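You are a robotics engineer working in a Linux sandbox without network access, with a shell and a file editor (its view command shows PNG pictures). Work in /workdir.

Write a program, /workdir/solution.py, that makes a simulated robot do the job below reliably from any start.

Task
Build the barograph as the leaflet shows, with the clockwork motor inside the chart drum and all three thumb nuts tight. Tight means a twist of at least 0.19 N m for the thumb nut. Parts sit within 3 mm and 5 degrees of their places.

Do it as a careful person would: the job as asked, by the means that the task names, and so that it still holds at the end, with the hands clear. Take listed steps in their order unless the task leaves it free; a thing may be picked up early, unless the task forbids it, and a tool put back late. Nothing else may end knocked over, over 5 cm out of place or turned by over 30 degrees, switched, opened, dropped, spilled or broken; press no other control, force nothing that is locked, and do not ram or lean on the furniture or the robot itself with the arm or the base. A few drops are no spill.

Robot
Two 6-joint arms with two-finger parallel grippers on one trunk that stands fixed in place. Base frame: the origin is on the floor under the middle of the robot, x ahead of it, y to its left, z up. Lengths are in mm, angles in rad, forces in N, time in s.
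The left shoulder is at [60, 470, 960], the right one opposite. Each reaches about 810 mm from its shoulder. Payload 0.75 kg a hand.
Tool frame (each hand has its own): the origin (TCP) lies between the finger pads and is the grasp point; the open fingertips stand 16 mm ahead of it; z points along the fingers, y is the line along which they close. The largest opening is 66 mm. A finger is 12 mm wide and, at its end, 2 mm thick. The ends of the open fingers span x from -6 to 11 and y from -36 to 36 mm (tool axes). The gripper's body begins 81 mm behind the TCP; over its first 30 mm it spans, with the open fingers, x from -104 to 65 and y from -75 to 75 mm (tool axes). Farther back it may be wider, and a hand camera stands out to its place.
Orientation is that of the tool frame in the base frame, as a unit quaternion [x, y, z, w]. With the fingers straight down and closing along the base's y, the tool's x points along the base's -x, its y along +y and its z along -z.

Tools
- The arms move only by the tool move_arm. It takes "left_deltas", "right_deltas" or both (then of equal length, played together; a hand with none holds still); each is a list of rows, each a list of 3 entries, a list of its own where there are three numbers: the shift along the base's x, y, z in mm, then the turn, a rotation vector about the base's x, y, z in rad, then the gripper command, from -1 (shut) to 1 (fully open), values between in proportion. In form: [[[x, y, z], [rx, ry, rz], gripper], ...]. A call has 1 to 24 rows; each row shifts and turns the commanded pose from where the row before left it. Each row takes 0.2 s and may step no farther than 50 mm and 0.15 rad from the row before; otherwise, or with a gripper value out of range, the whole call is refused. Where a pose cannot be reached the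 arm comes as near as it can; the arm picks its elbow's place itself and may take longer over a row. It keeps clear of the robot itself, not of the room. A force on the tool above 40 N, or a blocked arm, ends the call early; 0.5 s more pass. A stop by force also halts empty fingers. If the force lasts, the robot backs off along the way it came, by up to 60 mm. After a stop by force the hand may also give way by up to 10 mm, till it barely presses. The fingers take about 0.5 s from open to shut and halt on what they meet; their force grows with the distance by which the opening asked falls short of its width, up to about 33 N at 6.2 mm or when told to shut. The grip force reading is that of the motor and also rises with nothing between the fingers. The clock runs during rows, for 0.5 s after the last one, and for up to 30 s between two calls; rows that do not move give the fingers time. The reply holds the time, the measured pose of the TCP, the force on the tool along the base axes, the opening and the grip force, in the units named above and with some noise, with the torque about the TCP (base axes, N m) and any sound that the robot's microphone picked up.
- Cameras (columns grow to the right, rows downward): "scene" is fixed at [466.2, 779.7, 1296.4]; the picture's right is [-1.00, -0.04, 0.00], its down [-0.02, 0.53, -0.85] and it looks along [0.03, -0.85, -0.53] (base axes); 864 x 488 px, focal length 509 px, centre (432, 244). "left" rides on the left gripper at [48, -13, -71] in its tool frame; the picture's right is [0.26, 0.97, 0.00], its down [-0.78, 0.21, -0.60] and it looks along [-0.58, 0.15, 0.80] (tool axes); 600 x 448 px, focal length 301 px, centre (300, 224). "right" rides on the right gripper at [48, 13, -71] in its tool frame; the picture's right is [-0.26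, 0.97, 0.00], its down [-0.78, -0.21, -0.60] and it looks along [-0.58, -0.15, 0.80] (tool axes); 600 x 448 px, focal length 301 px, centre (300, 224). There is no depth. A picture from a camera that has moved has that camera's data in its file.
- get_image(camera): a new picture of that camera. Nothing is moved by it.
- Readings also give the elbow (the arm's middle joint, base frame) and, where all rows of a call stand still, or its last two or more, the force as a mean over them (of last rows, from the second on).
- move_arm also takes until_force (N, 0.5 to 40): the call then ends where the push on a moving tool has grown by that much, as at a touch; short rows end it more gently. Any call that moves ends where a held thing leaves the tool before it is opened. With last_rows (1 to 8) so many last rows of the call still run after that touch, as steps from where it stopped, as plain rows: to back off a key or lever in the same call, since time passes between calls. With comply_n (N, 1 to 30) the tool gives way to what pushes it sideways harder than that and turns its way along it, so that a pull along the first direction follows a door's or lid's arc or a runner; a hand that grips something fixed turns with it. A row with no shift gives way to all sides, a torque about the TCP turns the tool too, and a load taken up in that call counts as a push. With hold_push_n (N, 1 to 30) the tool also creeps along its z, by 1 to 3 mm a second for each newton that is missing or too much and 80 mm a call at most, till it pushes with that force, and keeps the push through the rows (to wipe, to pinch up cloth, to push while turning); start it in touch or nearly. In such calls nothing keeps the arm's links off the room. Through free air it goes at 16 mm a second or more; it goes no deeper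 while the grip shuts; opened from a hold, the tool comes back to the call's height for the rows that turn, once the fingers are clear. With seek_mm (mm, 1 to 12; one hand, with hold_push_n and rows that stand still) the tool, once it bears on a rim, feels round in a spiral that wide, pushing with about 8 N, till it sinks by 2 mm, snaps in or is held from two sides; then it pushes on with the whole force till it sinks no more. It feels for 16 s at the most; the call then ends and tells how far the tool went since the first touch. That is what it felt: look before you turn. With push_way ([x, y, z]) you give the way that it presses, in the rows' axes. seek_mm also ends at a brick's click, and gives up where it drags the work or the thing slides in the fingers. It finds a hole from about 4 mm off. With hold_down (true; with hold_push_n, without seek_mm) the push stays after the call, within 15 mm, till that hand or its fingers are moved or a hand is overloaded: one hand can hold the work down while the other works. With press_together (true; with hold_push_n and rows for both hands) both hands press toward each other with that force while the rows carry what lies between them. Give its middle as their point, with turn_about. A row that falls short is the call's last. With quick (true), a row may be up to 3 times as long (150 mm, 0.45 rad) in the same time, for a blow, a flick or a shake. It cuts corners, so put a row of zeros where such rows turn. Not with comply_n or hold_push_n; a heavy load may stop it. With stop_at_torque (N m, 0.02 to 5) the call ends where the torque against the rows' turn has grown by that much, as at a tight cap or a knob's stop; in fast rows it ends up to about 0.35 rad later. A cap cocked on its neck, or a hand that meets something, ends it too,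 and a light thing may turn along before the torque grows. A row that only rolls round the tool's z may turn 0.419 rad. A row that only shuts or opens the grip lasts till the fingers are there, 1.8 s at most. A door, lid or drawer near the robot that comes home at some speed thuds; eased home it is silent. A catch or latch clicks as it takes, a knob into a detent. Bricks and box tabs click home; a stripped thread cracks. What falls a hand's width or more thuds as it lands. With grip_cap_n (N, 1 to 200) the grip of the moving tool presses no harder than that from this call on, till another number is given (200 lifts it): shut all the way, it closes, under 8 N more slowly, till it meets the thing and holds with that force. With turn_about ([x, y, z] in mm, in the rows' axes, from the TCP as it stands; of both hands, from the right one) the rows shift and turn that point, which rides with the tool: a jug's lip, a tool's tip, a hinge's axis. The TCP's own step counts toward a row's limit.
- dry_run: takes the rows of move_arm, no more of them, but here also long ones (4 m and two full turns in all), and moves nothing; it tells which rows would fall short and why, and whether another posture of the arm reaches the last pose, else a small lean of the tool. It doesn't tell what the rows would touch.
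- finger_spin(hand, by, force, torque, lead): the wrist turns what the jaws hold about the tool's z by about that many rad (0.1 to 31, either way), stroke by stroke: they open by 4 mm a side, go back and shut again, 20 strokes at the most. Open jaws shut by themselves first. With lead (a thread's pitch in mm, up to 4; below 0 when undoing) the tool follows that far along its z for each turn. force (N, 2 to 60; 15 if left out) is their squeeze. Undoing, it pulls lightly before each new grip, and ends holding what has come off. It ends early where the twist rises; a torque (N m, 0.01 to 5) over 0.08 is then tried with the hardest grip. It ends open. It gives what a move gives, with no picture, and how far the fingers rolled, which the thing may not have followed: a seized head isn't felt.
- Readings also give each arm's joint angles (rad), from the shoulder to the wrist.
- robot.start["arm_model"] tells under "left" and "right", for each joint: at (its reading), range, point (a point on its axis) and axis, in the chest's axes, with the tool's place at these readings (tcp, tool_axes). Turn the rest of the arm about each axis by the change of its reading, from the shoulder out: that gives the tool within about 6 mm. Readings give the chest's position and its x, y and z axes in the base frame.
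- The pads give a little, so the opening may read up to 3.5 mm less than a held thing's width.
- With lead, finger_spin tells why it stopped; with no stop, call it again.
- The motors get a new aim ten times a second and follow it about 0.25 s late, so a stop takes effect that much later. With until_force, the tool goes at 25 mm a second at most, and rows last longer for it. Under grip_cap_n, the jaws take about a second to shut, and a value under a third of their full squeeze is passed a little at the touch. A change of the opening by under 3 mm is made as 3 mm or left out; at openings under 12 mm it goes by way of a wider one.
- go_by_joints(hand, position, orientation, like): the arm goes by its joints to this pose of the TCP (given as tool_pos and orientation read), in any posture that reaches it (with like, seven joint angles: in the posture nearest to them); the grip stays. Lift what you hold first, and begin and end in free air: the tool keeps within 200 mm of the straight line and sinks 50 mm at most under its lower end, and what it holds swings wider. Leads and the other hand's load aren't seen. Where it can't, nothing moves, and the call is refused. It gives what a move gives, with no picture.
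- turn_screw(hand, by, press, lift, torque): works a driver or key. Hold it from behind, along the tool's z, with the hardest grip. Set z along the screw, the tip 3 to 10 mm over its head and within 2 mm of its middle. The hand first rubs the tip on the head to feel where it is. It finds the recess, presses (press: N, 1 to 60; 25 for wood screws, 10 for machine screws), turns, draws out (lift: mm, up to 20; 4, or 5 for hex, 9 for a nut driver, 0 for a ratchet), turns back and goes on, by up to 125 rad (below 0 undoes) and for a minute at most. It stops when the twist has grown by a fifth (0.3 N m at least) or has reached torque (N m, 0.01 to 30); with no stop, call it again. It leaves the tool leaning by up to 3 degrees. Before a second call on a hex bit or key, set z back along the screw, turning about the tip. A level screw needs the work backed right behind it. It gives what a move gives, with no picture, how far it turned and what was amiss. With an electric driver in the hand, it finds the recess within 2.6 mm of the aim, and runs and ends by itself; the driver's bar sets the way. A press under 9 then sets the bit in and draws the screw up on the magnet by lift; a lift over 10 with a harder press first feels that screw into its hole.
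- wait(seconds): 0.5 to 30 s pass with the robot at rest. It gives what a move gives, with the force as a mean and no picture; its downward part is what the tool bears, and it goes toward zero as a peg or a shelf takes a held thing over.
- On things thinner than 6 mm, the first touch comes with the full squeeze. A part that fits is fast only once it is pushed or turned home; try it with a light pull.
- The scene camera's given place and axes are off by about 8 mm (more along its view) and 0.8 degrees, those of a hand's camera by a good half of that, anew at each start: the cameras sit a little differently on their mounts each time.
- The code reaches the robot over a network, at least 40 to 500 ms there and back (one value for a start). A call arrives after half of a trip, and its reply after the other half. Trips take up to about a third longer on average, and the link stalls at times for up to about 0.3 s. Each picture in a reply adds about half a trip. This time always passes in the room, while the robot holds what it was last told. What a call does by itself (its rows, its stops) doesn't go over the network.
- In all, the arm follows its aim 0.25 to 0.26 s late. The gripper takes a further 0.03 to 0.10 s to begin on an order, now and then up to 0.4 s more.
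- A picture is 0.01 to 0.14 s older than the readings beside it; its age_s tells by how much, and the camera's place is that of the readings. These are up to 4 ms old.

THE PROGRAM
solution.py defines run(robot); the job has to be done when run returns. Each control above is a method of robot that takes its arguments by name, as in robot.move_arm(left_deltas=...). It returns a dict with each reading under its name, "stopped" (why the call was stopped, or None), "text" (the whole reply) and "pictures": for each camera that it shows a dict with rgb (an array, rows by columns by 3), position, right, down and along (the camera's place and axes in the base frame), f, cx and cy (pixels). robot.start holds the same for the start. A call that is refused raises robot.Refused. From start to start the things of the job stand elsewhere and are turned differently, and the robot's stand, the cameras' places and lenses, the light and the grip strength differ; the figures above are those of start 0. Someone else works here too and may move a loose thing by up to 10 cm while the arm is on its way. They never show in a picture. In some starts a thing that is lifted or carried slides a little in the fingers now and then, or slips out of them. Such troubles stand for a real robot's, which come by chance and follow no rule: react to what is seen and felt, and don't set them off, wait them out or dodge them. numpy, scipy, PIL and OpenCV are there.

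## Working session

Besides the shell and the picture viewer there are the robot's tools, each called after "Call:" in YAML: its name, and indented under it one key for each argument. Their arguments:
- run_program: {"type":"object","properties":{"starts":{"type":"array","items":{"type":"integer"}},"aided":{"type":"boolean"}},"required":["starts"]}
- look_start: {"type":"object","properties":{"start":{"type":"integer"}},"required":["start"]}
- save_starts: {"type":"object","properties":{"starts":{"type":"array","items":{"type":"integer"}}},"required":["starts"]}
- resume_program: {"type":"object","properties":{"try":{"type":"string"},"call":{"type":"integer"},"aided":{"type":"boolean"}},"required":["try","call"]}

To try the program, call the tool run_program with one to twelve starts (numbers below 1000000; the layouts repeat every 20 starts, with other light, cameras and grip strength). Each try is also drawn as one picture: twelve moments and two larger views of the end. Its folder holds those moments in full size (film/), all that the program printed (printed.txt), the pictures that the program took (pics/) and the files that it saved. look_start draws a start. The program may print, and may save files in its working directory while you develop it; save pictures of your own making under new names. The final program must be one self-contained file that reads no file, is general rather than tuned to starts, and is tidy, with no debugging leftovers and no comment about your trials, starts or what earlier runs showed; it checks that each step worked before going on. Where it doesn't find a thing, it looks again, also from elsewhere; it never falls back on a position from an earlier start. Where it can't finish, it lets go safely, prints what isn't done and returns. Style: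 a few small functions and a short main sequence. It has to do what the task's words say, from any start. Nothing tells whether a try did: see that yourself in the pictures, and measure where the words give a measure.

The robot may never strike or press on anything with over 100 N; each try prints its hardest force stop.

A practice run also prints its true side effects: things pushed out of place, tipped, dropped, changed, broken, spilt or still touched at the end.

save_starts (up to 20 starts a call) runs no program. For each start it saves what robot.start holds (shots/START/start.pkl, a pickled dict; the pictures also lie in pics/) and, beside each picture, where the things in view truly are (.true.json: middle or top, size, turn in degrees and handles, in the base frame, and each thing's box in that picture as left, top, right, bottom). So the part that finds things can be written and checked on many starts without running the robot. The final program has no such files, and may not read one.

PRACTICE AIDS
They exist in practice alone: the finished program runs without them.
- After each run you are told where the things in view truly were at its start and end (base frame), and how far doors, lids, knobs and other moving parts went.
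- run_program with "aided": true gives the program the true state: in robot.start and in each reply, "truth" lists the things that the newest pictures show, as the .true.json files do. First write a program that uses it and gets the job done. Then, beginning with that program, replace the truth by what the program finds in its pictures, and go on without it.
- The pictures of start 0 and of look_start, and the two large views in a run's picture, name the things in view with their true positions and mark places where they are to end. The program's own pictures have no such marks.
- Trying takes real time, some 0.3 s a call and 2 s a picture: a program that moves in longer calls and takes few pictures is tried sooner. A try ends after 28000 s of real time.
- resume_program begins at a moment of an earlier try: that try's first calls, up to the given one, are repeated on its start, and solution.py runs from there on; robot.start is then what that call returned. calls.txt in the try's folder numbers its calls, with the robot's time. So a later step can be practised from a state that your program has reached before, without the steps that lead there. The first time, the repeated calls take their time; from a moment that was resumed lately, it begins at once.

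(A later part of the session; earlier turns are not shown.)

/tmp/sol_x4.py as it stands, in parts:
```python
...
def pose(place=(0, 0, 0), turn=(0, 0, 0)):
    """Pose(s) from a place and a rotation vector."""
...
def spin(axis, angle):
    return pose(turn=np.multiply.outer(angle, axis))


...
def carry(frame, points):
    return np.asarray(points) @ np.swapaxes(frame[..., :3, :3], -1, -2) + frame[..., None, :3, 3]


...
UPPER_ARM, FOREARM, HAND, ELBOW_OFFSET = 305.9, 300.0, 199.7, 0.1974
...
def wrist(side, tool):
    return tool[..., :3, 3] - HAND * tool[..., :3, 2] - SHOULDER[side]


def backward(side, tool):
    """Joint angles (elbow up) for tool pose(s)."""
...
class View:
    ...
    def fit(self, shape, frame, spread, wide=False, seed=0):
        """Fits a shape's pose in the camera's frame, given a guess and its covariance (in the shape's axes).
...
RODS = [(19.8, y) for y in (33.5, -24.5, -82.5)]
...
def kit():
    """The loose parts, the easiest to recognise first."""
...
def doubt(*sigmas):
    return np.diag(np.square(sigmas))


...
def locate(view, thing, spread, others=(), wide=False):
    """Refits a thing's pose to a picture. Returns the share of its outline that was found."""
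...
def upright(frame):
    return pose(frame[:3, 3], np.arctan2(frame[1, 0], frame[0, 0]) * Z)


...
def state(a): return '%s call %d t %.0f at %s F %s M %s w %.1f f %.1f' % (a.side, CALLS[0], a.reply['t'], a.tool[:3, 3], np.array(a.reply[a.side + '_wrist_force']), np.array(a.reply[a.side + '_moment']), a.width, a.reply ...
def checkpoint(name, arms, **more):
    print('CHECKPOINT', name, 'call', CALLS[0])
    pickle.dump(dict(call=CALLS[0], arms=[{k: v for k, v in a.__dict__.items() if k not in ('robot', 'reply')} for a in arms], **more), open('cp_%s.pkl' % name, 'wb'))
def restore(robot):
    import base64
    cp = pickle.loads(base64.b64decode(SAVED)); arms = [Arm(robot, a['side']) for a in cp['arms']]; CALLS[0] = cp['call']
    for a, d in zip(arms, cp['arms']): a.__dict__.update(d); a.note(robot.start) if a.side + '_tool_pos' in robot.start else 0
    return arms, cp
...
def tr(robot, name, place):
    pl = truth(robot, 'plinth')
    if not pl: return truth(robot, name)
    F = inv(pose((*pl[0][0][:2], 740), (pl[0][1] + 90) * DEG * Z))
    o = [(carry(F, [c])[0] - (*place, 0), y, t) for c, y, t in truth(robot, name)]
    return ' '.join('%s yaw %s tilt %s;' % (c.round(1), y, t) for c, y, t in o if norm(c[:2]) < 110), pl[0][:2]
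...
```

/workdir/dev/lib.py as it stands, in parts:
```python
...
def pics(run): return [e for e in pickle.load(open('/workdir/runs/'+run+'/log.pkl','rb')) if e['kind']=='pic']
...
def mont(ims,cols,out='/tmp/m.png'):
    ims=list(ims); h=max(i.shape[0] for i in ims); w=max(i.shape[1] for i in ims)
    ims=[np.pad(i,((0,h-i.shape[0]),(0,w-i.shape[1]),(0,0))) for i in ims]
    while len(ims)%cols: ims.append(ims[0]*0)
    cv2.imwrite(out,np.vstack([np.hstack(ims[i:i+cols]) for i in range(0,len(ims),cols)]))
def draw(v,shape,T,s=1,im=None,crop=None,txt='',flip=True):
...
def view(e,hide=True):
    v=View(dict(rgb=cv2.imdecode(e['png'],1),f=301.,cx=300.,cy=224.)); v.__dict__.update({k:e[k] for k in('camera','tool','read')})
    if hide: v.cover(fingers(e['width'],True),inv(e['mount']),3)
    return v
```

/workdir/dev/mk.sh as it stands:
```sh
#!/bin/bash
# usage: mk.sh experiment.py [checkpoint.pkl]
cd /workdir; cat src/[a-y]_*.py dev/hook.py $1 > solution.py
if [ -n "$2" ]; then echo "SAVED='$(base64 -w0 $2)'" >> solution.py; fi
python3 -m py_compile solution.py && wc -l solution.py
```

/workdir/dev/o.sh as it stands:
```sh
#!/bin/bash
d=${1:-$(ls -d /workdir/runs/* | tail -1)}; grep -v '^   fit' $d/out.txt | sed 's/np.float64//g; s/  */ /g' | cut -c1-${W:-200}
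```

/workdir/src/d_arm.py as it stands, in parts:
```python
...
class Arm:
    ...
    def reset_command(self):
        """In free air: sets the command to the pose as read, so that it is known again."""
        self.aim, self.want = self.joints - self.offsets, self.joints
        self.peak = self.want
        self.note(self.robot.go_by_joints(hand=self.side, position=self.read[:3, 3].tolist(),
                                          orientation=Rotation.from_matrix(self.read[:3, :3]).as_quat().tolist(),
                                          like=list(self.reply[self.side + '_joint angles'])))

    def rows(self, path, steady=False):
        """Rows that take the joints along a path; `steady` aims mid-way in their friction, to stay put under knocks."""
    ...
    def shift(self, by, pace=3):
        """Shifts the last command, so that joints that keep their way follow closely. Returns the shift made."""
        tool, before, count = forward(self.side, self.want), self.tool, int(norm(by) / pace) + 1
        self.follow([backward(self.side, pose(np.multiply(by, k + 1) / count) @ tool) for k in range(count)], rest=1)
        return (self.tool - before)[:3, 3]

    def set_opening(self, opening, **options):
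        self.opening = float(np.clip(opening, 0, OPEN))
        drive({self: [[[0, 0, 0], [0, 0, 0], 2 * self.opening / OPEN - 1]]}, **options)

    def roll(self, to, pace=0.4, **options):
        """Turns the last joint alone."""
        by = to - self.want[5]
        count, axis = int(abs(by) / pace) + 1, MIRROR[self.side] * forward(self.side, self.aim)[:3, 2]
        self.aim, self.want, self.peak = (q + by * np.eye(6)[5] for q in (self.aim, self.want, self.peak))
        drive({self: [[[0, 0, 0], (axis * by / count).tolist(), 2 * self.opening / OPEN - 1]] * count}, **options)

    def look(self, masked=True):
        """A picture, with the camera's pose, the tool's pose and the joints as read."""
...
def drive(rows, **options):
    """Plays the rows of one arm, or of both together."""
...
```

Call:
resume_program:
  try: "018_start1"
  call: 361
  aided: true

```text
start 1: the program ran to its end; ended at 747 s after 73 calls; force stops 0; side effects: none; picture: runs/019_start1/film.png
truly, at the start (base frame, mm): aneroid capsule middle [476.0, 276.0, 754.0], turned -94.0 degrees; aneroid capsule middle [482.0, 346.0, 754.0], turned -94.0 degrees; aneroid capsule middle [551.0, 270.0, 754.0], turned -94.0 degrees; aneroid capsule middle [556.0, 340.0, 754.0], turned -94.0 degrees; aneroid capsule middle [562.0, 410.0, 754.0], turned -94.0 degrees; brass pillar middle [665.0, -284.0, 794.0], turned -99.0 degrees; brass pillar middle [655.0, -344.0, 794.0], turned -99.0 degrees; cross beam middle [516.0, -326.0, 760.0], turned -99.0 degrees; clockwork motor middle [656.0, 262.0, 772.0], turned -94.0 degrees; chart drum middle [664.0, 372.0, 796.0], turned -94.0 degrees; pen arm middle [580.0, -352.0, 770.0], turned -99.0 degrees; ink bottle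 middle [441.0, -384.0, 771.0], turned -99.0 degrees; thumb nut middle [462.0, -251.0, 755.0], turned -99.0 degrees; thumb nut middle [453.0, -310.0, 755.0], turned -99.0 degrees; thumb nut middle [487.0, 419.0, 755.0], turned -94.0 degrees; barograph plinth middle [592.0, 0.0, 812.0], turned -90.0 degrees
truly, at the end (base frame, mm): aneroid capsule middle [513.0, -26.0, 784.0], turned -167.0 degrees; aneroid capsule middle [513.0, -26.0, 796.0], turned -167.0 degrees; aneroid capsule middle [514.0, -26.0, 808.0], turned -64.0 degrees; aneroid capsule middle [514.0, -26.0, 820.0], turned -63.0 degrees; aneroid capsule middle [513.0, -26.0, 832.0], turned -67.0 degrees; brass pillar middle [662.0, -285.0, 794.0], turned -99.0 degrees; brass pillar middle [653.0, -345.0, 794.0], turned -99.0 degrees; cross beam middle [514.0, -328.0, 760.0], turned -99.0 degrees; clockwork motor middle [656.0, 263.0, 772.0], turned -94.0 degrees; chart drum middle [664.0, 372.0, 796.0], turned -94.0 degrees; pen arm middle [578.0, -353.0, 770.0], turned -99.0 degrees; ink bottle middle [539.0, -130.0, 793.0], turned 12.0 degrees; thumb nut middle [514.0, -26.0, 846.0], turned -75.0 degrees; thumb nut middle [451.0, -313.0, 755.0], turned -99.0 degrees; thumb nut middle [487.0, 419.0, 755.0], turned -94.0 degrees; barograph plinth middle [493.0, -1.0, 812.0], turned -90.0 degrees
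```

```bash
cd /workdir; W=260 dev/o.sh | head -90
```

```text
steady right call 363 t 588 at [520.02 -25.89 860.83] F [10.9 11.4 1.9] M [-0.15 0.12 -0.02] w 35.9 f 0.0 q5 0.00 ('[ 0.8 -0.9 111. ] yaw -35.0 tilt 0;', ([494.0, 0.0, 812.0], -89.0))
 right call 366 t 598 at [520.9 -24.98 861.4 ] F [-2.5 -1.3 -2.1] M [ 0.1 -0.23 0.03] w 25.8 f 11.2 Mz 0.02 -0.02 -0.05 w 25.6 q5 2.39
0 right call 368 t 599 at [521.4 -24.59 861.83] F [4.5 4.7 1. ] M [ 0. -0.11 0. ] w 35.7 f 0.1 q5 2.39 ('[ 0.8 0.1 110. ] yaw 43.0 tilt 0;', ([494.0, -1.0, 812.0], -89.0))
 right call 371 t 609 at [520.23 -27.19 859.7 ] F [ 1.8 0.5 -1.9] M [-0.12 0.16 0.04] w 25.8 f 9.6 Mz 0.02 -0.05 -0.03 w 25.6 q5 2.39
1 right call 373 t 610 at [520.33 -26.89 858.73] F [ 5.2 4.9 -0.7] M [-0.08 -0.03 -0.02] w 35.7 f 0.0 q5 2.39 ('[ 0.2 -0.5 110. ] yaw 130.0 tilt 0;', ([493.0, -2.0, 812.0], -90.0))
 right call 376 t 620 at [519.83 -27.09 861.3 ] F [1.6 2. 0.4] M [-0.14 0.12 0.06] w 25.8 f 9.8 Mz 0.01 0.02 -0.06 w 26.2 q5 2.39
2 right call 378 t 621 at [520.02 -26.68 858.93] F [ 1.1 1.7 -0.5] M [0. 0.01 0. ] w 35.7 f 0.0 q5 2.40 ('[ 0.2 -0.5 109. ] yaw -139.0 tilt 0;', ([493.0, -2.0, 812.0], -90.0))
 right call 381 t 631 at [519.64 -27.1 861. ] F [-7. -4.8 0.6] M [ 0.05 -0.1 0.04] w 25.8 f 9.9 Mz 0.00 0.02 -0.05 w 25.8 q5 2.38
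3 right call 383 t 632 at [519.73 -26.89 859.9 ] F [10.5 9.6 1.5] M [-0.18 0.09 0.01] w 35.7 f 0.1 q5 2.39 ('[ 0.2 -0.5 108. ] yaw -50.0 tilt 0;', ([493.0, -2.0, 812.0], -90.0))
 right call 386 t 643 at [519.54 -26.89 859.5 ] F [ 4.9 5.3 -1. ] M [-0.09 0.1 0.06] w 25.6 f 10.3 Mz -0.03 0.01 -0.06 w 25.8 q5 2.39
4 right call 388 t 644 at [520.43 -26.79 859.53] F [5.8 5.9 1.9] M [ 0. -0.07 0.03] w 35.7 f 0.1 q5 2.39 ('[ 0.2 -0.5 107. ] yaw 42.0 tilt 0;', ([493.0, -2.0, 812.0], -90.0))
 right call 391 t 655 at [519.35 -27.89 860.58] F [12.4 11.6 6.4] M [-0.19 0.27 0.11] w 26.0 f 10.8 Mz 0.03 0.00 -0.09 w 25.8 q5 2.38
5 right call 393 t 656 at [519.55 -27.69 859.9 ] F [ 2.3 2.5 -0.2] M [ 0.07 -0.2 -0.02] w 35.7 f 0.1 q5 2.38 ('[ 0.2 -0.5 107. ] yaw 131.0 tilt 0;', ([493.0, -2.0, 812.0], -90.0))
 right call 396 t 667 at [519.17 -28.4 862.1 ] F [9.1 9.5 7.3] M [-0.23 0.27 0.05] w 25.6 f 10.7 Mz -0.01 0.04 -0.04 w 25.6 q5 2.38
6 right call 398 t 668 at [519.76 -28.39 861.23] F [2.8 2.7 0.6] M [ 0.02 -0.16 0.04] w 35.5 f 0.0 q5 2.38 ('[ 1.2 -0.5 106. ] yaw -138.0 tilt 0;', ([493.0, -2.0, 812.0], -90.0))
 STOPPED 401 stopped in row 4 (right hand): the held thing left the tool; the commanded pose is now the measured one
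 TEXT 401 stopped in row 4 (right hand): the held thing left the tool; the commanded pose is now the measured one
 right call 401 t 675 at [530.53 -38.26 864.56] F [-11.7 -11.4 -2.1] M [ 0.13 -0.18 0.02] w 0.0 f 2.3 Mz -0.02 -0.02 -0.02 w 25.0 q5 -1.62
t: 675.2
left_tool_pos: [318.9, 402.4, 999.8]
left_orientation: [0.007, 0.998, -0.002, 0.064]
left_wrist_force: [-0.1, -0.3, -1.6]
left_moment: [-0.09, -0.08, 0.01]
left_grip_width: 62.4
left_finger_force: 0.0
left_joint angles: [0.278, -0.361, 0.0, 2.145, -0.031, 1.236, 0.272]
left_elbow: [11.9, 484.0, 1261.8]
right_tool_pos: [524.8, -44.5, 864.1]
right_orientation: [0.926, -0.363, 0.054, -0.094]
right_wrist_force: [-11.7, -11.4, -2.1]
right_moment: [0.13, -0.18, 0.02]
right_grip_width: 0.0
right_finger_force: 2.3
right_joint angles: [0.745, 1.023, 0.0, 0.567, -0.016, 1.333, -1.646]
right_elbow: [271.0, -274.9, 1065.0]
right joints allow a turn about the tool's z of: [4.712, -1.396]
chest position: [0.1, -0.1, 960.0]
chest axes: [[1.0, 0.0, 0.0], [0.0, 1.0, 0.0], [0.0, 0.0, 1.0]]
stopped in row 4 (right hand): the held thing left the tool; the commanded pose is now the measured one
7 right call 403 t 677 at [530.44 -38.66 865.47] F [10.6 8.9 2.6] M [-0.04 0.21 -0.01] w 35.9 f 0.1 q5 -1.62 ('[ 1.2 -0.5 106. ] yaw -100.0 tilt 0;', ([493.0, -1.0, 812.0], -90.0))
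 TEXT 407 right hand out of reach, approached as far as the arm can: row 16 (row 16: the arm is stretched; short by 2.0 mm and 0.14 rad)
 right call 407 t 685 at [520.76 -23.04 888.24] F [-5.3 -4.6 1.4] M [ 0.09 -0.13 0.03] w 0.0 f 12.5 Mz 0.00 0.02 -0.03 w 0.0 q5 0.81
8 right call 409 t 687 at [520.87 -24.14 883.17] F [ 4.9 4.4 -0.2] M [-0.12 0.18 0.02] w 35.9 f 0.0 q5 0.81 ('[ 1.2 -0.5 106. ] yaw -85.0 tilt 0;', ([493.0, -1.0, 812.0], -90.0))
 TEXT 410 right hand out of reach, approached as far as the arm can: row 10 (row 10: joint 6 at its end (1 is at the shoulder); short by 1.0 mm and 0.175 rad)
 right call 412 t 697 at [519.41 -23.4 881.59] F [-4.5 -4.2 -0.4] M [ 0.07 -0.17 0.01] w 0.0 f 0.0 Mz 0.03 0.03 -0.03 w 0.0 q5 1.77
9 right call 414 t 698 at [519.34 -23.28 888.71] F [-4.6 -4.1 0.1] M [ 0. -0.1 -0.01] w 35.9 f 0.0 q5 1.77 ('[ 1.2 -0.5 106. ] yaw -86.0 tilt 0;', ([493.0, -1.0, 812.0], -90.0))
 right call 417 t 709 at [519.24 -23.08 885.46] F [3.3 3.6 1.7] M [-0.19 0.1 0.01] w 0.0 f 0.0 Mz -0.04 -0.00 -0.03 w 0.0 q5 1.77
10 right call 419 t 710 at [520.6 -22.22 892.54] F [2.9 2.6 3.3] M [-0.08 0.22 0.01] w 35.9 f 0.0 q5 1.77 ('[ 1.2 -0.5 106. ] yaw -83.0 tilt 0;', ([493.0, -1.0, 812.0], -90.0))
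 right call 422 t 721 at [519.03 -22.59 881.02] F [-1.5 -0.6 -1.1] M [ 0.05 -0.12 0.02] w 0.0 f 19.4 Mz -0.01 -0.03 -0.03 w 0.0 q5 1.77
11 right call 424 t 722 at [518.83 -22.91 885.32] F [-7.8 -6.3 -1.3] M [ 0.09 -0.2 -0.03] w 35.9 f 0.1 q5 1.77 ('[ 1.2 -0.5 106. ] yaw -84.0 tilt 0;', ([493.0, -1.0, 812.0], -90.0))
 right call 427 t 733 at [519.62 -23.21 888.46] F [-5.2 -3.6 0.3] M [ 0.14 -0.12 0.02] w 0.0 f 0.0 Mz -0.00 0.01 -0.02 w 0.0 q5 1.76
12 right call 429 t 734 at [520.01 -23.21 896.46] F [-2.1 -2.9 2. ] M [ 0.22 -0.1 0.03] w 35.9 f 0.1 q5 1.77 ('[ 1.2 -0.5 106. ] yaw -83.0 tilt 0;', ([493.0, -1.0, 812.0], -90.0))
 right call 432 t 746 at [519.81 -22.43 888.37] F [0.5 0.5 1. ] M [-0.15 0.03 0.01] w 0.0 f 0.1 Mz 0.01 -0.01 -0.03 w 0.0 q5 1.77
13 right call 434 t 746 at [518.06 -24.29 868.57] F [ 8.6 8.9 -0.8] M [-0.14 0.11 0. ] w 35.9 f 0.1 q5 1.77 ('[ 1.2 -0.5 106. ] yaw -75.0 tilt 0;', ([493.0, -1.0, 812.0], -90.0))
CHECKPOINT seated call 434
real 481 s cpu 1 s calls 434 pics 15
```

```bash
cd /workdir; cat > dev/x6.py <<'E'
def main(robot):
    arms, cp = restore(robot); L, R = arms; a = R
    def show(t): a.look(); print(t, state(a), 'q5 %.2f' % a.joints[5], 'err', carry(a.tool, [C])[0] - centre, tr(robot, 'nut', RODS[1]))
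    Mz = lambda: np.dot(a.reply['right_moment'], a.tool[:3, 2])
    C = np.array([3.7, 0, 12]); a.opening = 34
    centre = carry(a.tool, [[1.5, 0, 11]])[0] + (0.5, -0.6, -0.5)
    T = a.tool.copy(); T[:3, 3] = centre - T[:3, :3] @ C; print(norm(wrist('right', T)))
    a.shift(10 * Z)
    for up in (6, 3, 1): a.shift((T - a.tool)[:3, 3] + up * Z)
    axis = C + HAND * Z; axis /= norm(axis)
    at = lambda r: backward('right', T @ pose(C) @ pose(turn=r * axis) @ pose(-C))
    now = [0]
    def turn(to, pace=0.14, **k):
        n = int(abs(to - now[0]) / pace) + 1
        drive({a: a.rows([at(r) for r in np.linspace(now[0], to, n + 1)[1:]], steady=True)}, **k); now[0] = to
    turn(0); show('steady'); print([t for t in robot.truth if 'nut' in t['name']])
    for stroke in range(6):
        turn(-2.4); m0 = Mz(); a.set_opening(0, grip_cap_n=10); w = a.width; m1 = Mz()
        turn(2.4)
        print('  ', state(a), 'Mz %.2f %.2f %.2f w %.1f' % (m0, m1, Mz(), w))
        a.set_opening(34); show(stroke)
    checkpoint('near', arms, T=T, centre=centre)
    hits = 0
    for stroke in range(12):
        turn(-.7); m0 = Mz(); a.set_opening(0, grip_cap_n=10); w = a.width; m1 = Mz(); log = []
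        for to in (-.35, 0, .35, .7): turn(to); log.append(Mz())
        print('  ', state(a), 'Mz %.2f %.2f' % (m0, m1), np.array(log), 'w %.1f' % w)
        a.set_opening(34); show(stroke)
        hits += log[-1] < -.13
        if hits == 2: break
    checkpoint('seated', arms, T=T, centre=centre); print([t for t in robot.truth if 'nut' in t['name']])
E
dev/mk.sh dev/x6.py runs/018_start1/cp_spin.pkl
```

```text
759 solution.py
```

Call:
resume_program:
  try: "018_start1"
  call: 361
  aided: true

```text
start 1: the program ran to its end; ended at 850 s after 143 calls; force stops 0; side effects: none; picture: runs/020_start1/film.png
truly, at the start (base frame, mm): aneroid capsule middle [476.0, 276.0, 754.0], turned -94.0 degrees; aneroid capsule middle [482.0, 346.0, 754.0], turned -94.0 degrees; aneroid capsule middle [551.0, 270.0, 754.0], turned -94.0 degrees; aneroid capsule middle [556.0, 340.0, 754.0], turned -94.0 degrees; aneroid capsule middle [562.0, 410.0, 754.0], turned -94.0 degrees; brass pillar middle [665.0, -284.0, 794.0], turned -99.0 degrees; brass pillar middle [655.0, -344.0, 794.0], turned -99.0 degrees; cross beam middle [516.0, -326.0, 760.0], turned -99.0 degrees; clockwork motor middle [656.0, 262.0, 772.0], turned -94.0 degrees; chart drum middle [664.0, 372.0, 796.0], turned -94.0 degrees; pen arm middle [580.0, -352.0, 770.0], turned -99.0 degrees; ink bottle middle [441.0, -384.0, 771.0], turned -99.0 degrees; thumb nut middle [462.0, -251.0, 755.0], turned -99.0 degrees; thumb nut middle [453.0, -310.0, 755.0], turned -99.0 degrees; thumb nut middle [487.0, 419.0, 755.0], turned -94.0 degrees; barograph plinth middle [592.0, 0.0, 812.0], turned -90.0 degrees
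truly, at the end (base frame, mm): aneroid capsule middle [542.0, -18.0, 784.0], turned -155.0 degrees; aneroid capsule middle [542.0, -18.0, 796.0], turned -155.0 degrees; aneroid capsule middle [542.0, -18.0, 808.0], turned -53.0 degrees; aneroid capsule middle [542.0, -18.0, 820.0], turned -52.0 degrees; aneroid capsule middle [542.0, -18.0, 832.0], turned -68.0 degrees; brass pillar middle [662.0, -285.0, 794.0], turned -99.0 degrees; brass pillar middle [653.0, -345.0, 794.0], turned -99.0 degrees; cross beam middle [514.0, -328.0, 760.0], turned -99.0 degrees; clockwork motor middle [656.0, 263.0, 772.0], turned -94.0 degrees; chart drum middle [664.0, 372.0, 796.0], turned -94.0 degrees; pen arm middle [578.0, -353.0, 770.0], turned -99.0 degrees; ink bottle middle [639.0, -61.0, 793.0], turned 64.0 degrees; thumb nut middle [542.0, -18.0, 850.0], turned 17.0 degrees; thumb nut middle [451.0, -313.0, 755.0], turned -99.0 degrees; thumb nut middle [487.0, 419.0, 755.0], turned -94.0 degrees; barograph plinth middle [510.0, -19.0, 812.0], turned -38.0 degrees
```

```bash
cd /workdir; W=400 dev/o.sh | head -90
```

```text
597.9253008855818
steady right call 367 t 594 at [521.82 -26.02 861.12] F [-10.7 -8.6 -2.7] M [ 0.07 -0.22 -0.03] w 34.0 f 0.1 q5 -0.00 err [-0.37 -0.64 -1.75] ('[ 0.8 -0.9 111. ] yaw -35.0 tilt 0;', ([494.0, 0.0, 812.0], -89.0))
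[{'name': 'thumb nut', 'centre': [515.0, -25.0, 851.0], 'size': [26.0, 26.0, 14.0], 'yaw': -35.0, 'tilt': 0, 'foot_top_z': [844.0, 858.0]}, {'name': 'thumb nut', 'centre': [451.0, -313.0, 755.0], 'size': [26.0, 26.0, 14.0], 'yaw': -99.0, 'tilt': 0, 'foot_top_z': [748.0, 762.0]}, {'name': 'thumb nut', 'centre': [487.0, 419.0, 755.0], 'size': [26.0, 26.0, 14.0], 'yaw': -94.0, 'tilt': 0, 'foot_top_z'
 STOPPED 370 stopped in row 12 (right hand): the held thing left the tool; the commanded pose is now the measured one
 TEXT 370 stopped in row 12 (right hand): the held thing left the tool; the commanded pose is now the measured one
 right call 370 t 603 at [510.19 -10.16 866.47] F [ 9.6 10. 1.9] M [-0.19 0.12 -0.05] w 0.0 f 19.9 Mz 0.04 0.05 0.04 w 26.2
0 right call 372 t 605 at [508.68 -8.86 867.83] F [-5.3 -4.2 -0.6] M [-0.03 -0.03 -0.03] w 34.0 f 0.0 q5 -0.79 err [-11.04 15.86 5.17] ('[ 0.2 -0.5 111. ] yaw -19.0 tilt 0;', ([493.0, -5.0, 812.0], -90.0))
 TEXT 373 right hand out of reach, approached as far as the arm can: row 20 (row 20: the arm is stretched; short by 3.0 mm and 0.14 rad)
 right call 378 t 628 at [517.37 -24.86 883.32] F [1.6 3.3 1.1] M [-0.13 0.03 -0.01] w 0.0 f 12.7 Mz 0.05 -0.01 -0.01 w 0.0
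1 right call 380 t 630 at [516.9 -25.25 880.68] F [-5.6 -4.7 -1. ] M [ 0.05 -0.19 0. ] w 34.0 f 0.0 q5 2.26 err [-3.31 5.83 19.1 ] ('[ 0.5 -0.5 111. ] yaw -53.0 tilt 0;', ([482.0, -16.0, 812.0], -93.0))
 right call 385 t 648 at [516.59 -25.35 878.25] F [ 3.7 3.8 -1.1] M [-0.12 0.09 0.03] w 0.0 f 14.6 Mz 0.03 0.01 -0.04 w 0.0
2 right call 387 t 650 at [514.92 -26.82 864.1 ] F [-3.5 -4.8 -2.9] M [ 0.1 -0.16 0. ] w 34.0 f 0.0 q5 2.26 err [-5.46 4.06 2.39] ('[ -0.1 -0.5 111. ] yaw -37.0 tilt 0;', ([487.0, -23.0, 812.0], -82.0))
 right call 392 t 669 at [517.47 -24.76 886.55] F [0.6 0.4 1.6] M [-0.21 0.08 -0.01] w 0.0 f 14.5 Mz 0.03 0.02 -0.02 w 0.0
3 right call 394 t 670 at [517.06 -24.48 885.22] F [1.7 2.4 2. ] M [-0.22 0.09 0.03] w 34.0 f 0.0 q5 2.25 err [-3.1 6.65 23.67] ('[ -0.1 -0.5 111. ] yaw -46.0 tilt 0;', ([487.0, -23.0, 812.0], -82.0))
 right call 399 t 689 at [517.89 -24.24 889.72] F [-3.9 -2.8 1.3] M [ 0.14 -0.11 0.03] w 0.0 f 14.9 Mz 0.05 -0.03 -0.02 w 0.0
4 right call 401 t 690 at [517.87 -24.78 893.51] F [-2.4 -1.8 1.5] M [ 0.18 -0.08 0.01] w 34.0 f 0.1 q5 2.25 err [-2.19 6.41 32. ] ('[ -0.1 -0.5 111. ] yaw -50.0 tilt 0;', ([487.0, -23.0, 812.0], -82.0))
 right call 406 t 710 at [516.97 -25.87 873.4 ] F [ 3.3 4.3 -0.7] M [-0.16 0.09 -0.01] w 0.0 f 13.1 Mz 1.26 0.01 -0.00 w 0.0
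5 right call 408 t 711 at [516.69 -25.76 877.94] F [-5.1 -4.7 0.6] M [ 0.2 -0.07 0.03] w 34.0 f 0.1 q5 2.26 err [-3.54 5.26 16.31] ('[ -0. 0.5 110. ] yaw -146.0 tilt 0;', ([495.0, -34.0, 812.0], -45.0))
CHECKPOINT near call 408
 right call 414 t 724 at [522.1 -23.65 880.48] F [-10.3 -11.5 -2.4] M [ 0.12 -0.12 -0.01] w 0.0 f 5.7 Mz 0.17 -0.04 [-0.04 0.02 -0.02 0.02] w 0.0
0 right call 416 t 725 at [522.49 -23.34 882.12] F [8. 7.9 3.9] M [-0.21 0.1 -0.01] w 34.0 f 0.0 q5 0.56 err [-0.31 3.6 19.33] ('[ 0.7 -0.1 110. ] yaw -144.0 tilt 0;', ([510.0, -19.0, 812.0], -38.0))
 right call 422 t 735 at [522.59 -23.15 882.1 ] F [-10.3 -11.1 -2. ] M [ 0.13 -0.03 -0.02] w 0.0 f 19.6 Mz 0.06 0.06 [-0.01 -0.01 0.04 0.04] w 0.0
1 right call 424 t 737 at [522.09 -23.33 879.31] F [5.4 5.9 0.9] M [-0.17 0.05 -0.01] w 34.0 f 0.0 q5 0.56 err [-0.74 3.62 16.52] ('[ 0.7 -0.1 110. ] yaw 174.0 tilt 0;', ([510.0, -19.0, 812.0], -38.0))
 right call 430 t 747 at [522.69 -23.35 882.12] F [-10.8 -12.5 -1.4] M [ 0.18 -0.06 0.01] w 0.0 f 12.2 Mz -0.02 0.04 [-0.03 -0.01 0. 0.02] w 0.0
2 right call 432 t 748 at [522.78 -22.65 883.14] F [8.7 8.4 1.9] M [-0.2 0.09 -0.01] w 34.0 f 0.0 q5 0.56 err [-0. 4.33 20.35] ('[ 0.7 -0.1 110. ] yaw 141.0 tilt 0;', ([510.0, -19.0, 812.0], -38.0))
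 right call 438 t 758 at [521.11 -23.94 875.74] F [-9.8 -8.6 -4.5] M [ 0.14 -0.13 0.02] w 0.0 f 14.4 Mz 0.02 0.03 [ 0. 0.02 0.05 -0.01] w 0.0
3 right call 440 t 760 at [521.7 -23.53 878.39] F [8.4 8.3 2.2] M [-0.2 0.11 -0.01] w 34.0 f 0.0 q5 0.56 err [-1.15 3.4 15.61] ('[ 0.7 -0.1 110. ] yaw 141.0 tilt 0;', ([510.0, -19.0, 812.0], -38.0))
 right call 446 t 769 at [522.59 -23.43 877.32] F [-1.8 -2.4 -0.9] M [ 0.11 -0.06 0. ] w 0.0 f 14.0 Mz 0.02 0.00 [ 0.02 -0.01 -0. 0.01] w 0.0
4 right call 448 t 770 at [522.49 -23.44 877.31] F [-7.5 -7.1 -2.6] M [ 0.1 -0.2 -0.01] w 34.0 f 0.0 q5 0.56 err [-0.33 3.51 14.52] ('[ 0.7 -0.1 110. ] yaw 117.0 tilt 0;', ([510.0, -19.0, 812.0], -38.0))
 right call 454 t 780 at [521.91 -24.34 875.87] F [-8.2 -9.5 -2.9] M [ 0.15 -0.13 0.03] w 0.0 f 20.1 Mz 0.03 0.03 [-0.02 -0.01 -0.01 -0.02] w 0.0
5 right call 456 t 781 at [521.91 -24.44 879.37] F [-11.3 -9.4 -1.2] M [ 0.21 -0.07 0.02] w 34.0 f 0.0 q5 0.56 err [-0.96 2.47 16.58] ('[ 0.7 -0.1 110. ] yaw 82.0 tilt 0;', ([510.0, -19.0, 812.0], -38.0))
 right call 462 t 791 at [522.91 -23.84 876.64] F [10.3 9.6 1.6] M [-0.1 0.16 0.02] w 0.0 f 19.6 Mz 0.02 0.07 [ 0.01 -0.02 -0.01 -0.01] w 0.0
6 right call 464 t 793 at [522.41 -24.33 872.9 ] F [-13. -12.7 -0.9] M [ 0.17 -0.09 0.02] w 34.0 f 0.1 q5 0.56 err [-0.44 2.62 10.11] ('[ 0.7 -0.1 110. ] yaw 51.0 tilt 0;', ([510.0, -19.0, 812.0], -38.0))
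 right call 470 t 803 at [522.69 -23.44 879.62] F [-2.7 -2.9 -0.6] M [ 0.11 0. -0.01] w 0.0 f 16.9 Mz 0.06 -0.00 [-0.05 -0.04 -0.02 0.03] w 0.0
7 right call 472 t 805 at [522.89 -23.16 884.33] F [4.2 3.8 2. ] M [-0.1 0.18 0. ] w 34.0 f 0.1 q5 0.56 err [ 0.08 3.82 21.54] ('[ 0.7 -0.1 110. ] yaw 51.0 tilt 0;', ([510.0, -19.0, 812.0], -38.0))
 right call 478 t 814 at [521.4 -23.91 873.2 ] F [12.7 12.1 0.7] M [-0.08 0.19 0.05] w 0.0 f 14.9 Mz -0.04 0.01 [-0.01 -0. -0.01 -0.03] w 0.0
8 right call 480 t 816 at [521.21 -24.52 871.75] F [-10.7 -11.3 -2.4] M [ 0.19 -0.14 0.02] w 34.0 f 0.0 q5 0.56 err [-1.69 2.38 8.96] ('[ 0.7 -0.1 110. ] yaw 33.0 tilt 0;', ([510.0, -19.0, 812.0], -38.0))
 right call 486 t 826 at [522.2 -24.22 878.13] F [7.5 5.8 0.7] M [-0.07 0.19 0.02] w 0.0 f 16.0 Mz -0.02 -0.03 [-0. 0. 0.01 -0. ] w 0.0
9 right call 488 t 827 at [521.51 -24.41 872.7 ] F [-3.4 -3.8 -1.7] M [ 0.05 -0.18 0. ] w 34.0 f 0.1 q5 0.57 err [-1.34 2.54 9.91] ('[ 0.7 -0.1 110. ] yaw 17.0 tilt 0;', ([510.0, -19.0, 812.0], -38.0))
 right call 494 t 837 at [521.81 -24.43 874.17] F [-7.9 -8. -2.8] M [ 0.12 -0.15 -0.01] w 0.0 f 14.9 Mz -0.02 0.03 [ 0.01 -0.03 -0.04 0.01] w 0.0
10 right call 496 t 838 at [522.4 -24.03 877.23] F [7.1 6.8 2.3] M [-0.1 0.21 -0.02] w 34.0 f 0.1 q5 0.56 err [-0.4 2.95 14.45] ('[ 0.7 -0.1 110. ] yaw 17.0 tilt 0;', ([510.0, -19.0, 812.0], -38.0))
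 right call 502 t 848 at [521.51 -24.11 872.9 ] F [-4.5 -5.6 -3.9] M [ 0.13 -0.04 0.04] w 0.0 f 14.9 Mz 0.00 0.02 [-0.03 0.01 -0.03 -0.02] w 0.0
11 right call 504 t 850 at [521.6 -24.21 872.99] F [-3.8 -3. -0.5] M [ 0.2 -0.07 -0.01] w 34.0 f 0.2 q5 0.57 err [-1.25 2.73 10.2 ] ('[ 0.7 -0.1 110. ] yaw 17.0 tilt 0;', ([510.0, -19.0, 812.0], -38.0))
CHECKPOINT seated call 504
[{'name': 'thumb nut', 'centre': [542.0, -18.0, 850.0], 'size': [26.0, 26.0, 14.0], 'yaw': 17.0, 'tilt': 0, 'foot_top_z': [843.0, 857.0]}, {'name': 'thumb nut', 'centre': [451.0, -313.0, 755.0], 'size': [26.0, 26.0, 14.0], 'yaw': -99.0, 'tilt': 0, 'foot_top_z': [748.0, 762.0]}, {'name': 'thumb nut', 'centre': [487.0, 419.0, 755.0], 'size': [26.0, 26.0, 14.0], 'yaw': -94.0, 'tilt': 0, 'foot_top_z':
real 548 s cpu 2 s calls 504 pics 19
```

```bash
cd /workdir; cat > dev/t.py <<'E'
from lib import *
nut=[p for p in kit() if p.name=='nut'][0]
ims=[]
for run,idx in (('019_start1',range(8)),('020_start1',[0])):
    P=pics(run)
    for i in idx:
        e=P[i]; v=view(e)
        z=[t for t in e['truth'] if 'nut' in t['name'] and t['centre'][2]>800][0]['centre'][2]-7
        nut.pose=pose((521.5,-24,z))
        f,sp,sh=v.fit(nut.shape,inv(v.camera)@nut.pose,doubt(2,2,1,.005,.005,.001),True)
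        W=v.camera@f
        print(run,i,'share %.2f'%sh,'wheel centre in tool',carry(inv(v.tool)@W,[[0,0,9]])[0],'world',W[:3,3],'true z',z,'q5 %.2f'%v.read[5])
        if i in(0,6): ims.append(draw(v,nut.shape+[],f,2,crop=260))
mont(ims,3)
E
python3 dev/t.py
```

```text
019_start1 0 share 0.57 wheel centre in tool [ 0.58 -0.42  8.08] world [521.2  -25.65 843.73] true z 844.0 q5 -0.02
019_start1 1 share 0.59 wheel centre in tool [-0.56 -0.42  9.71] world [522.66 -23.02 843.2 ] true z 843.0 q5 2.37
019_start1 2 share 0.58 wheel centre in tool [ 1.04 -0.13  7.7 ] world [521.43 -24.15 842.57] true z 843.0 q5 2.37
019_start1 3 share 0.56 wheel centre in tool [ 0.63 -0.14  8.78] world [521.55 -24.07 841.82] true z 842.0 q5 2.37
019_start1 4 share 0.58 wheel centre in tool [ 0.56 -0.1  10.47] world [521.43 -24.42 841.01] true z 841.0 q5 2.37
019_start1 5 share 0.63 wheel centre in tool [ 0.39 -0.87 10.79] world [521.27 -24.09 840.12] true z 840.0 q5 2.36
019_start1 6 share 0.58 wheel centre in tool [ 1.31 -0.05 11.8 ] world [521.6  -24.1  839.85] true z 840.0 q5 2.36
019_start1 7 share 0.61 wheel centre in tool [ 1.21 -0.81 14.18] world [521.21 -24.45 838.71] true z 839.0 q5 2.36
020_start1 0 share 0.54 wheel centre in tool [1.61 0.97 8.27] world [521.68 -25.31 843.89] true z 844.0 q5 -0.02
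```

View /tmp/m.png

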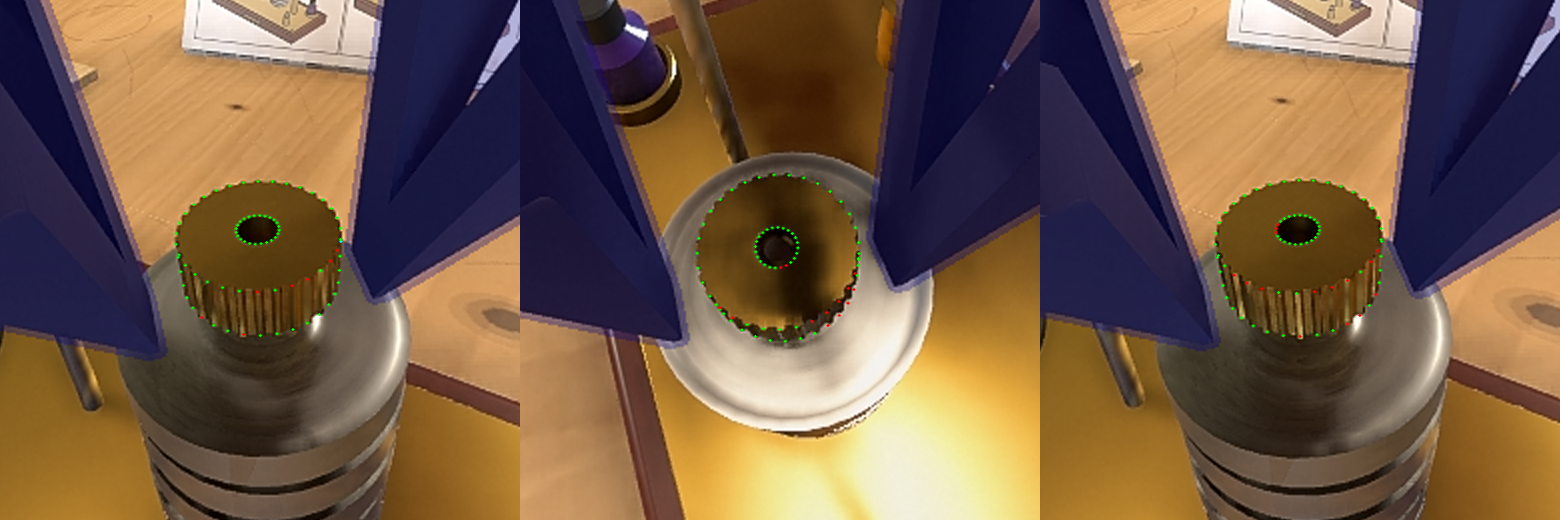

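```bash
cd /workdir; cat > dev/x6.py <<'E'
def main(robot):
    arms, cp = restore(robot); L, R = arms; a = R
    nut = [p for p in kit() if p.name == 'nut'][0]; nut.pose = pose((521.5, -25, 844))
    def show(t):
        v = a.look(); locate(v, nut, doubt(1.5, 1.5, 1, .003, .003, .001), wide=True); nut.pose = upright(nut.pose)
        print(t, state(a), 'q5 %.2f' % a.joints[5], 'nut', nut.pose[:3, 3], 'in tool', carry(inv(a.tool) @ nut.pose, [[0, 0, 9]])[0], tr(robot, 'nut', RODS[1]))
    Mz = lambda: np.dot(a.reply['right_moment'], a.tool[:3, 2])
    a.opening = 35; show('start')
    T = a.tool.copy(); T[:3, 3] = np.r_[nut.pose[:2, 3], 838.3 + 9] - T[:3, :3] @ (2.5, 0, 12)
    a.shift(10 * Z)
    for up in (6, 3, 1.5): a.shift((T - a.tool)[:3, 3] + up * Z)
    drive({a: a.rows([a.joints] * 2, steady=True)}); show('steady'); print((a.tool - T)[:3, 3])
    for stroke in range(30):
        a.roll(-.8); a.set_opening(0, grip_cap_n=20); w = a.width; m1 = Mz(); p = a.tool[:3, 3]
        a.roll(.8, 0.15, stop_at_torque=0.15); st = a.reply['stopped']
        print('  ', state(a), 'Mz %.2f %.2f w %.1f' % (m1, Mz(), w), 'q5 %.3f' % a.joints[5], p - T[:3, 3], (a.tool - T)[:3, 3])
        if st or a.width < 20: break
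        a.set_opening(35)
        if stroke % 4 == 3: show(stroke)
    checkpoint('seated', arms, T=T)
    if a.width < 20: return
    show('stop')
    a.set_opening(35); show('open'); a.reset_command(); show('reset')
    a.shift(10 * Z); a.roll(-.3)
    T = T @ spin(Z, -.3)
    for up in (6, 3, 1.5): a.shift((T - a.tool)[:3, 3] + up * Z)
    drive({a: a.rows([a.joints] * 2, steady=True)}); show('steady'); a.set_opening(0, grip_cap_n=200)
    checkpoint('regrip', arms, T=T)
    for k in range(16):
        a.roll(a.want[5] + 0.05)
        print('  ', state(a), 'Mz %.2f' % Mz(), 'q5 %.3f lag %.3f' % (a.joints[5], a.want[5] - a.joints[5]), (a.tool - T)[:3, 3])
        if k % 3 == 2: a.look(); print(tr(robot, 'nut', RODS[1]))
        if a.reply['stopped']: break
    a.set_opening(35); show('end')
E
dev/mk.sh dev/x6.py runs/018_start1/cp_spin.pkl
```

```text
762 solution.py
```

Call:
resume_program:
  try: "018_start1"
  call: 361
  aided: true

```text
start 1: the program ran to its end; ended at 655 s after 39 calls; force stops 0; side effects: none; picture: runs/021_start1/film.png
truly, at the start (base frame, mm): aneroid capsule middle [476.0, 276.0, 754.0], turned -94.0 degrees; aneroid capsule middle [482.0, 346.0, 754.0], turned -94.0 degrees; aneroid capsule middle [551.0, 270.0, 754.0], turned -94.0 degrees; aneroid capsule middle [556.0, 340.0, 754.0], turned -94.0 degrees; aneroid capsule middle [562.0, 410.0, 754.0], turned -94.0 degrees; brass pillar middle [665.0, -284.0, 794.0], turned -99.0 degrees; brass pillar middle [655.0, -344.0, 794.0], turned -99.0 degrees; cross beam middle [516.0, -326.0, 760.0], turned -99.0 degrees; clockwork motor middle [656.0, 262.0, 772.0], turned -94.0 degrees; chart drum middle [664.0, 372.0, 796.0], turned -94.0 degrees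; pen arm middle [580.0, -352.0, 770.0], turned -99.0 degrees; ink bottle middle [441.0, -384.0, 771.0], turned -99.0 degrees; thumb nut middle [462.0, -251.0, 755.0], turned -99.0 degrees; thumb nut middle [453.0, -310.0, 755.0], turned -99.0 degrees; thumb nut middle [487.0, 419.0, 755.0], turned -94.0 degrees; barograph plinth middle [592.0, 0.0, 812.0], turned -90.0 degrees
truly, at the end (base frame, mm): aneroid capsule middle [515.0, -25.0, 784.0], turned 153.0 degrees; aneroid capsule middle [515.0, -25.0, 796.0], turned 153.0 degrees; aneroid capsule middle [515.0, -25.0, 808.0], turned -105.0 degrees; aneroid capsule middle [515.0, -25.0, 820.0], turned -104.0 degrees; aneroid capsule middle [515.0, -25.0, 832.0], turned -120.0 degrees; brass pillar middle [662.0, -285.0, 794.0], turned -99.0 degrees; brass pillar middle [653.0, -345.0, 794.0], turned -99.0 degrees; cross beam middle [514.0, -328.0, 760.0], turned -99.0 degrees; clockwork motor middle [656.0, 263.0, 772.0], turned -94.0 degrees; chart drum middle [664.0, 372.0, 796.0], turned -94.0 degrees; pen arm middle [578.0, -353.0, 770.0], turned -99.0 degrees; ink bottle middle [541.0, -128.0, 793.0], turned 13.0 degrees; thumb nut middle [515.0, -25.0, 849.0], turned 28.0 degrees; thumb nut middle [451.0, -313.0, 755.0], turned -99.0 degrees; thumb nut middle [487.0, 419.0, 755.0], turned -94.0 degrees; barograph plinth middle [495.0, 0.0, 812.0], turned -89.0 degrees
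```

```bash
cd /workdir; W=300 dev/o.sh | head -90
```

```text
start right call 362 t 587 at [520.32 -26.09 861.85] F [3. 3.1 2.9] M [-0.12 0.15 0.01] w 39.9 f 0.1 q5 -0.00 nut [521.47 -25.45 843.78] in tool [ 1.09 -0.32 9.09] ('[ 0.8 -0.9 111. ] yaw -35.0 tilt 0;', ([494.0, 0.0, 812.0], -89.0))
steady right call 368 t 595 at [520.82 -26. 860.94] F [ 0.3 2.2 -0.1] M [-0.14 0. -0.04] w 35.1 f 0.1 q5 0.00 nut [521.48 -25.27 843.72] in tool [1.16 0.08 8.2 ] ('[ 0.8 -0.9 111. ] yaw -35.0 tilt 0;', ([494.0, 0.0, 812.0], -89.0))
[-0.16 -0.12 1.4 ]
 right call 371 t 602 at [520.91 -25.79 861.24] F [4.7 3.7 1.4] M [-0.17 -0.12 0.07] w 25.6 f 17.8 Mz -0.00 -0.12 w 26.0 q5 0.788 [0.14 0.07 2.28] [-0.07 0.09 1.7 ]
 right call 375 t 608 at [521.02 -26.1 861.95] F [ 9.8 10.9 6.1] M [-0.32 0.16 0.04] w 25.4 f 19.0 Mz -0.01 -0.07 w 25.6 q5 0.787 [-0.06 0.08 2.78] [ 0.04 -0.22 2.41]
 right call 379 t 617 at [521.42 -26.4 863.26] F [6.7 6.8 0.5] M [-0.31 -0.06 0.05] w 25.6 f 18.8 Mz -0.01 -0.12 w 25.6 q5 0.781 [-0.48 1.09 4.13] [ 0.44 -0.52 3.72]
 right call 383 t 624 at [522.22 -26.6 866.38] F [-5.3 -6. 1.8] M [-0.15 -0.16 0.07] w 25.2 f 19.6 Mz 0.05 -0.12 w 25.2 q5 0.786 [-0.67 0.58 7.62] [ 1.24 -0.72 6.84]
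3 right call 385 t 626 at [522.53 -26.81 867.19] F [9.7 8.2 2.2] M [-0.11 0.2 -0.02] w 35.3 f 0.0 q5 0.78 nut [521.11 -24.43 842.87] in tool [ 4.35 -0.45 14.94] ('[ -0.2 -0.8 110. ] yaw -46.0 tilt 0;', ([495.0, 0.0, 812.0], -89.0))
 right call 388 t 634 at [523.73 -27.12 868.53] F [9.1 7.4 4.6] M [-0.35 0.1 0.05] w 25.0 f 19.7 Mz 0.07 -0.10 w 24.8 q5 0.788 [-1. 3.19 9.78] [ 2.75 -1.24 8.99]
 right call 392 t 641 at [523.13 -27.02 868.6 ] F [6.7 5. 8.9] M [-0.4 0.16 0.07] w 24.8 f 19.2 Mz 0.02 -0.12 w 24.8 q5 0.784 [-0.77 0.69 9.22] [ 2.15 -1.14 9.06]
 right call 396 t 649 at [520.83 -26.89 866.07] F [6.8 7.1 6.4] M [-0.38 0.06 0.05] w 25.0 f 20.9 Mz -0.02 -0.11 w 24.6 q5 0.784 [-0.56 -0.02 8.9 ] [-0.15 -1.01 6.53]
 STOPPED 400 stopped in row 4 (right hand): the held thing left the tool; the commanded pose is now the measured one
 TEXT 400 stopped in row 4 (right hand): the held thing left the tool; the commanded pose is now the measured one
 right call 400 t 655 at [523.1 -23.14 873.79] F [6.6 6.3 1.6] M [-0.23 0.1 -0.03] w 0.0 f 19.0 Mz 0.07 0.00 w 8.2 q5 -0.254 [-8.33 8.23 11.6 ] [ 2.12 2.74 14.25]
CHECKPOINT seated call 400
real 267 s cpu 3 s calls 400 pics 3
```

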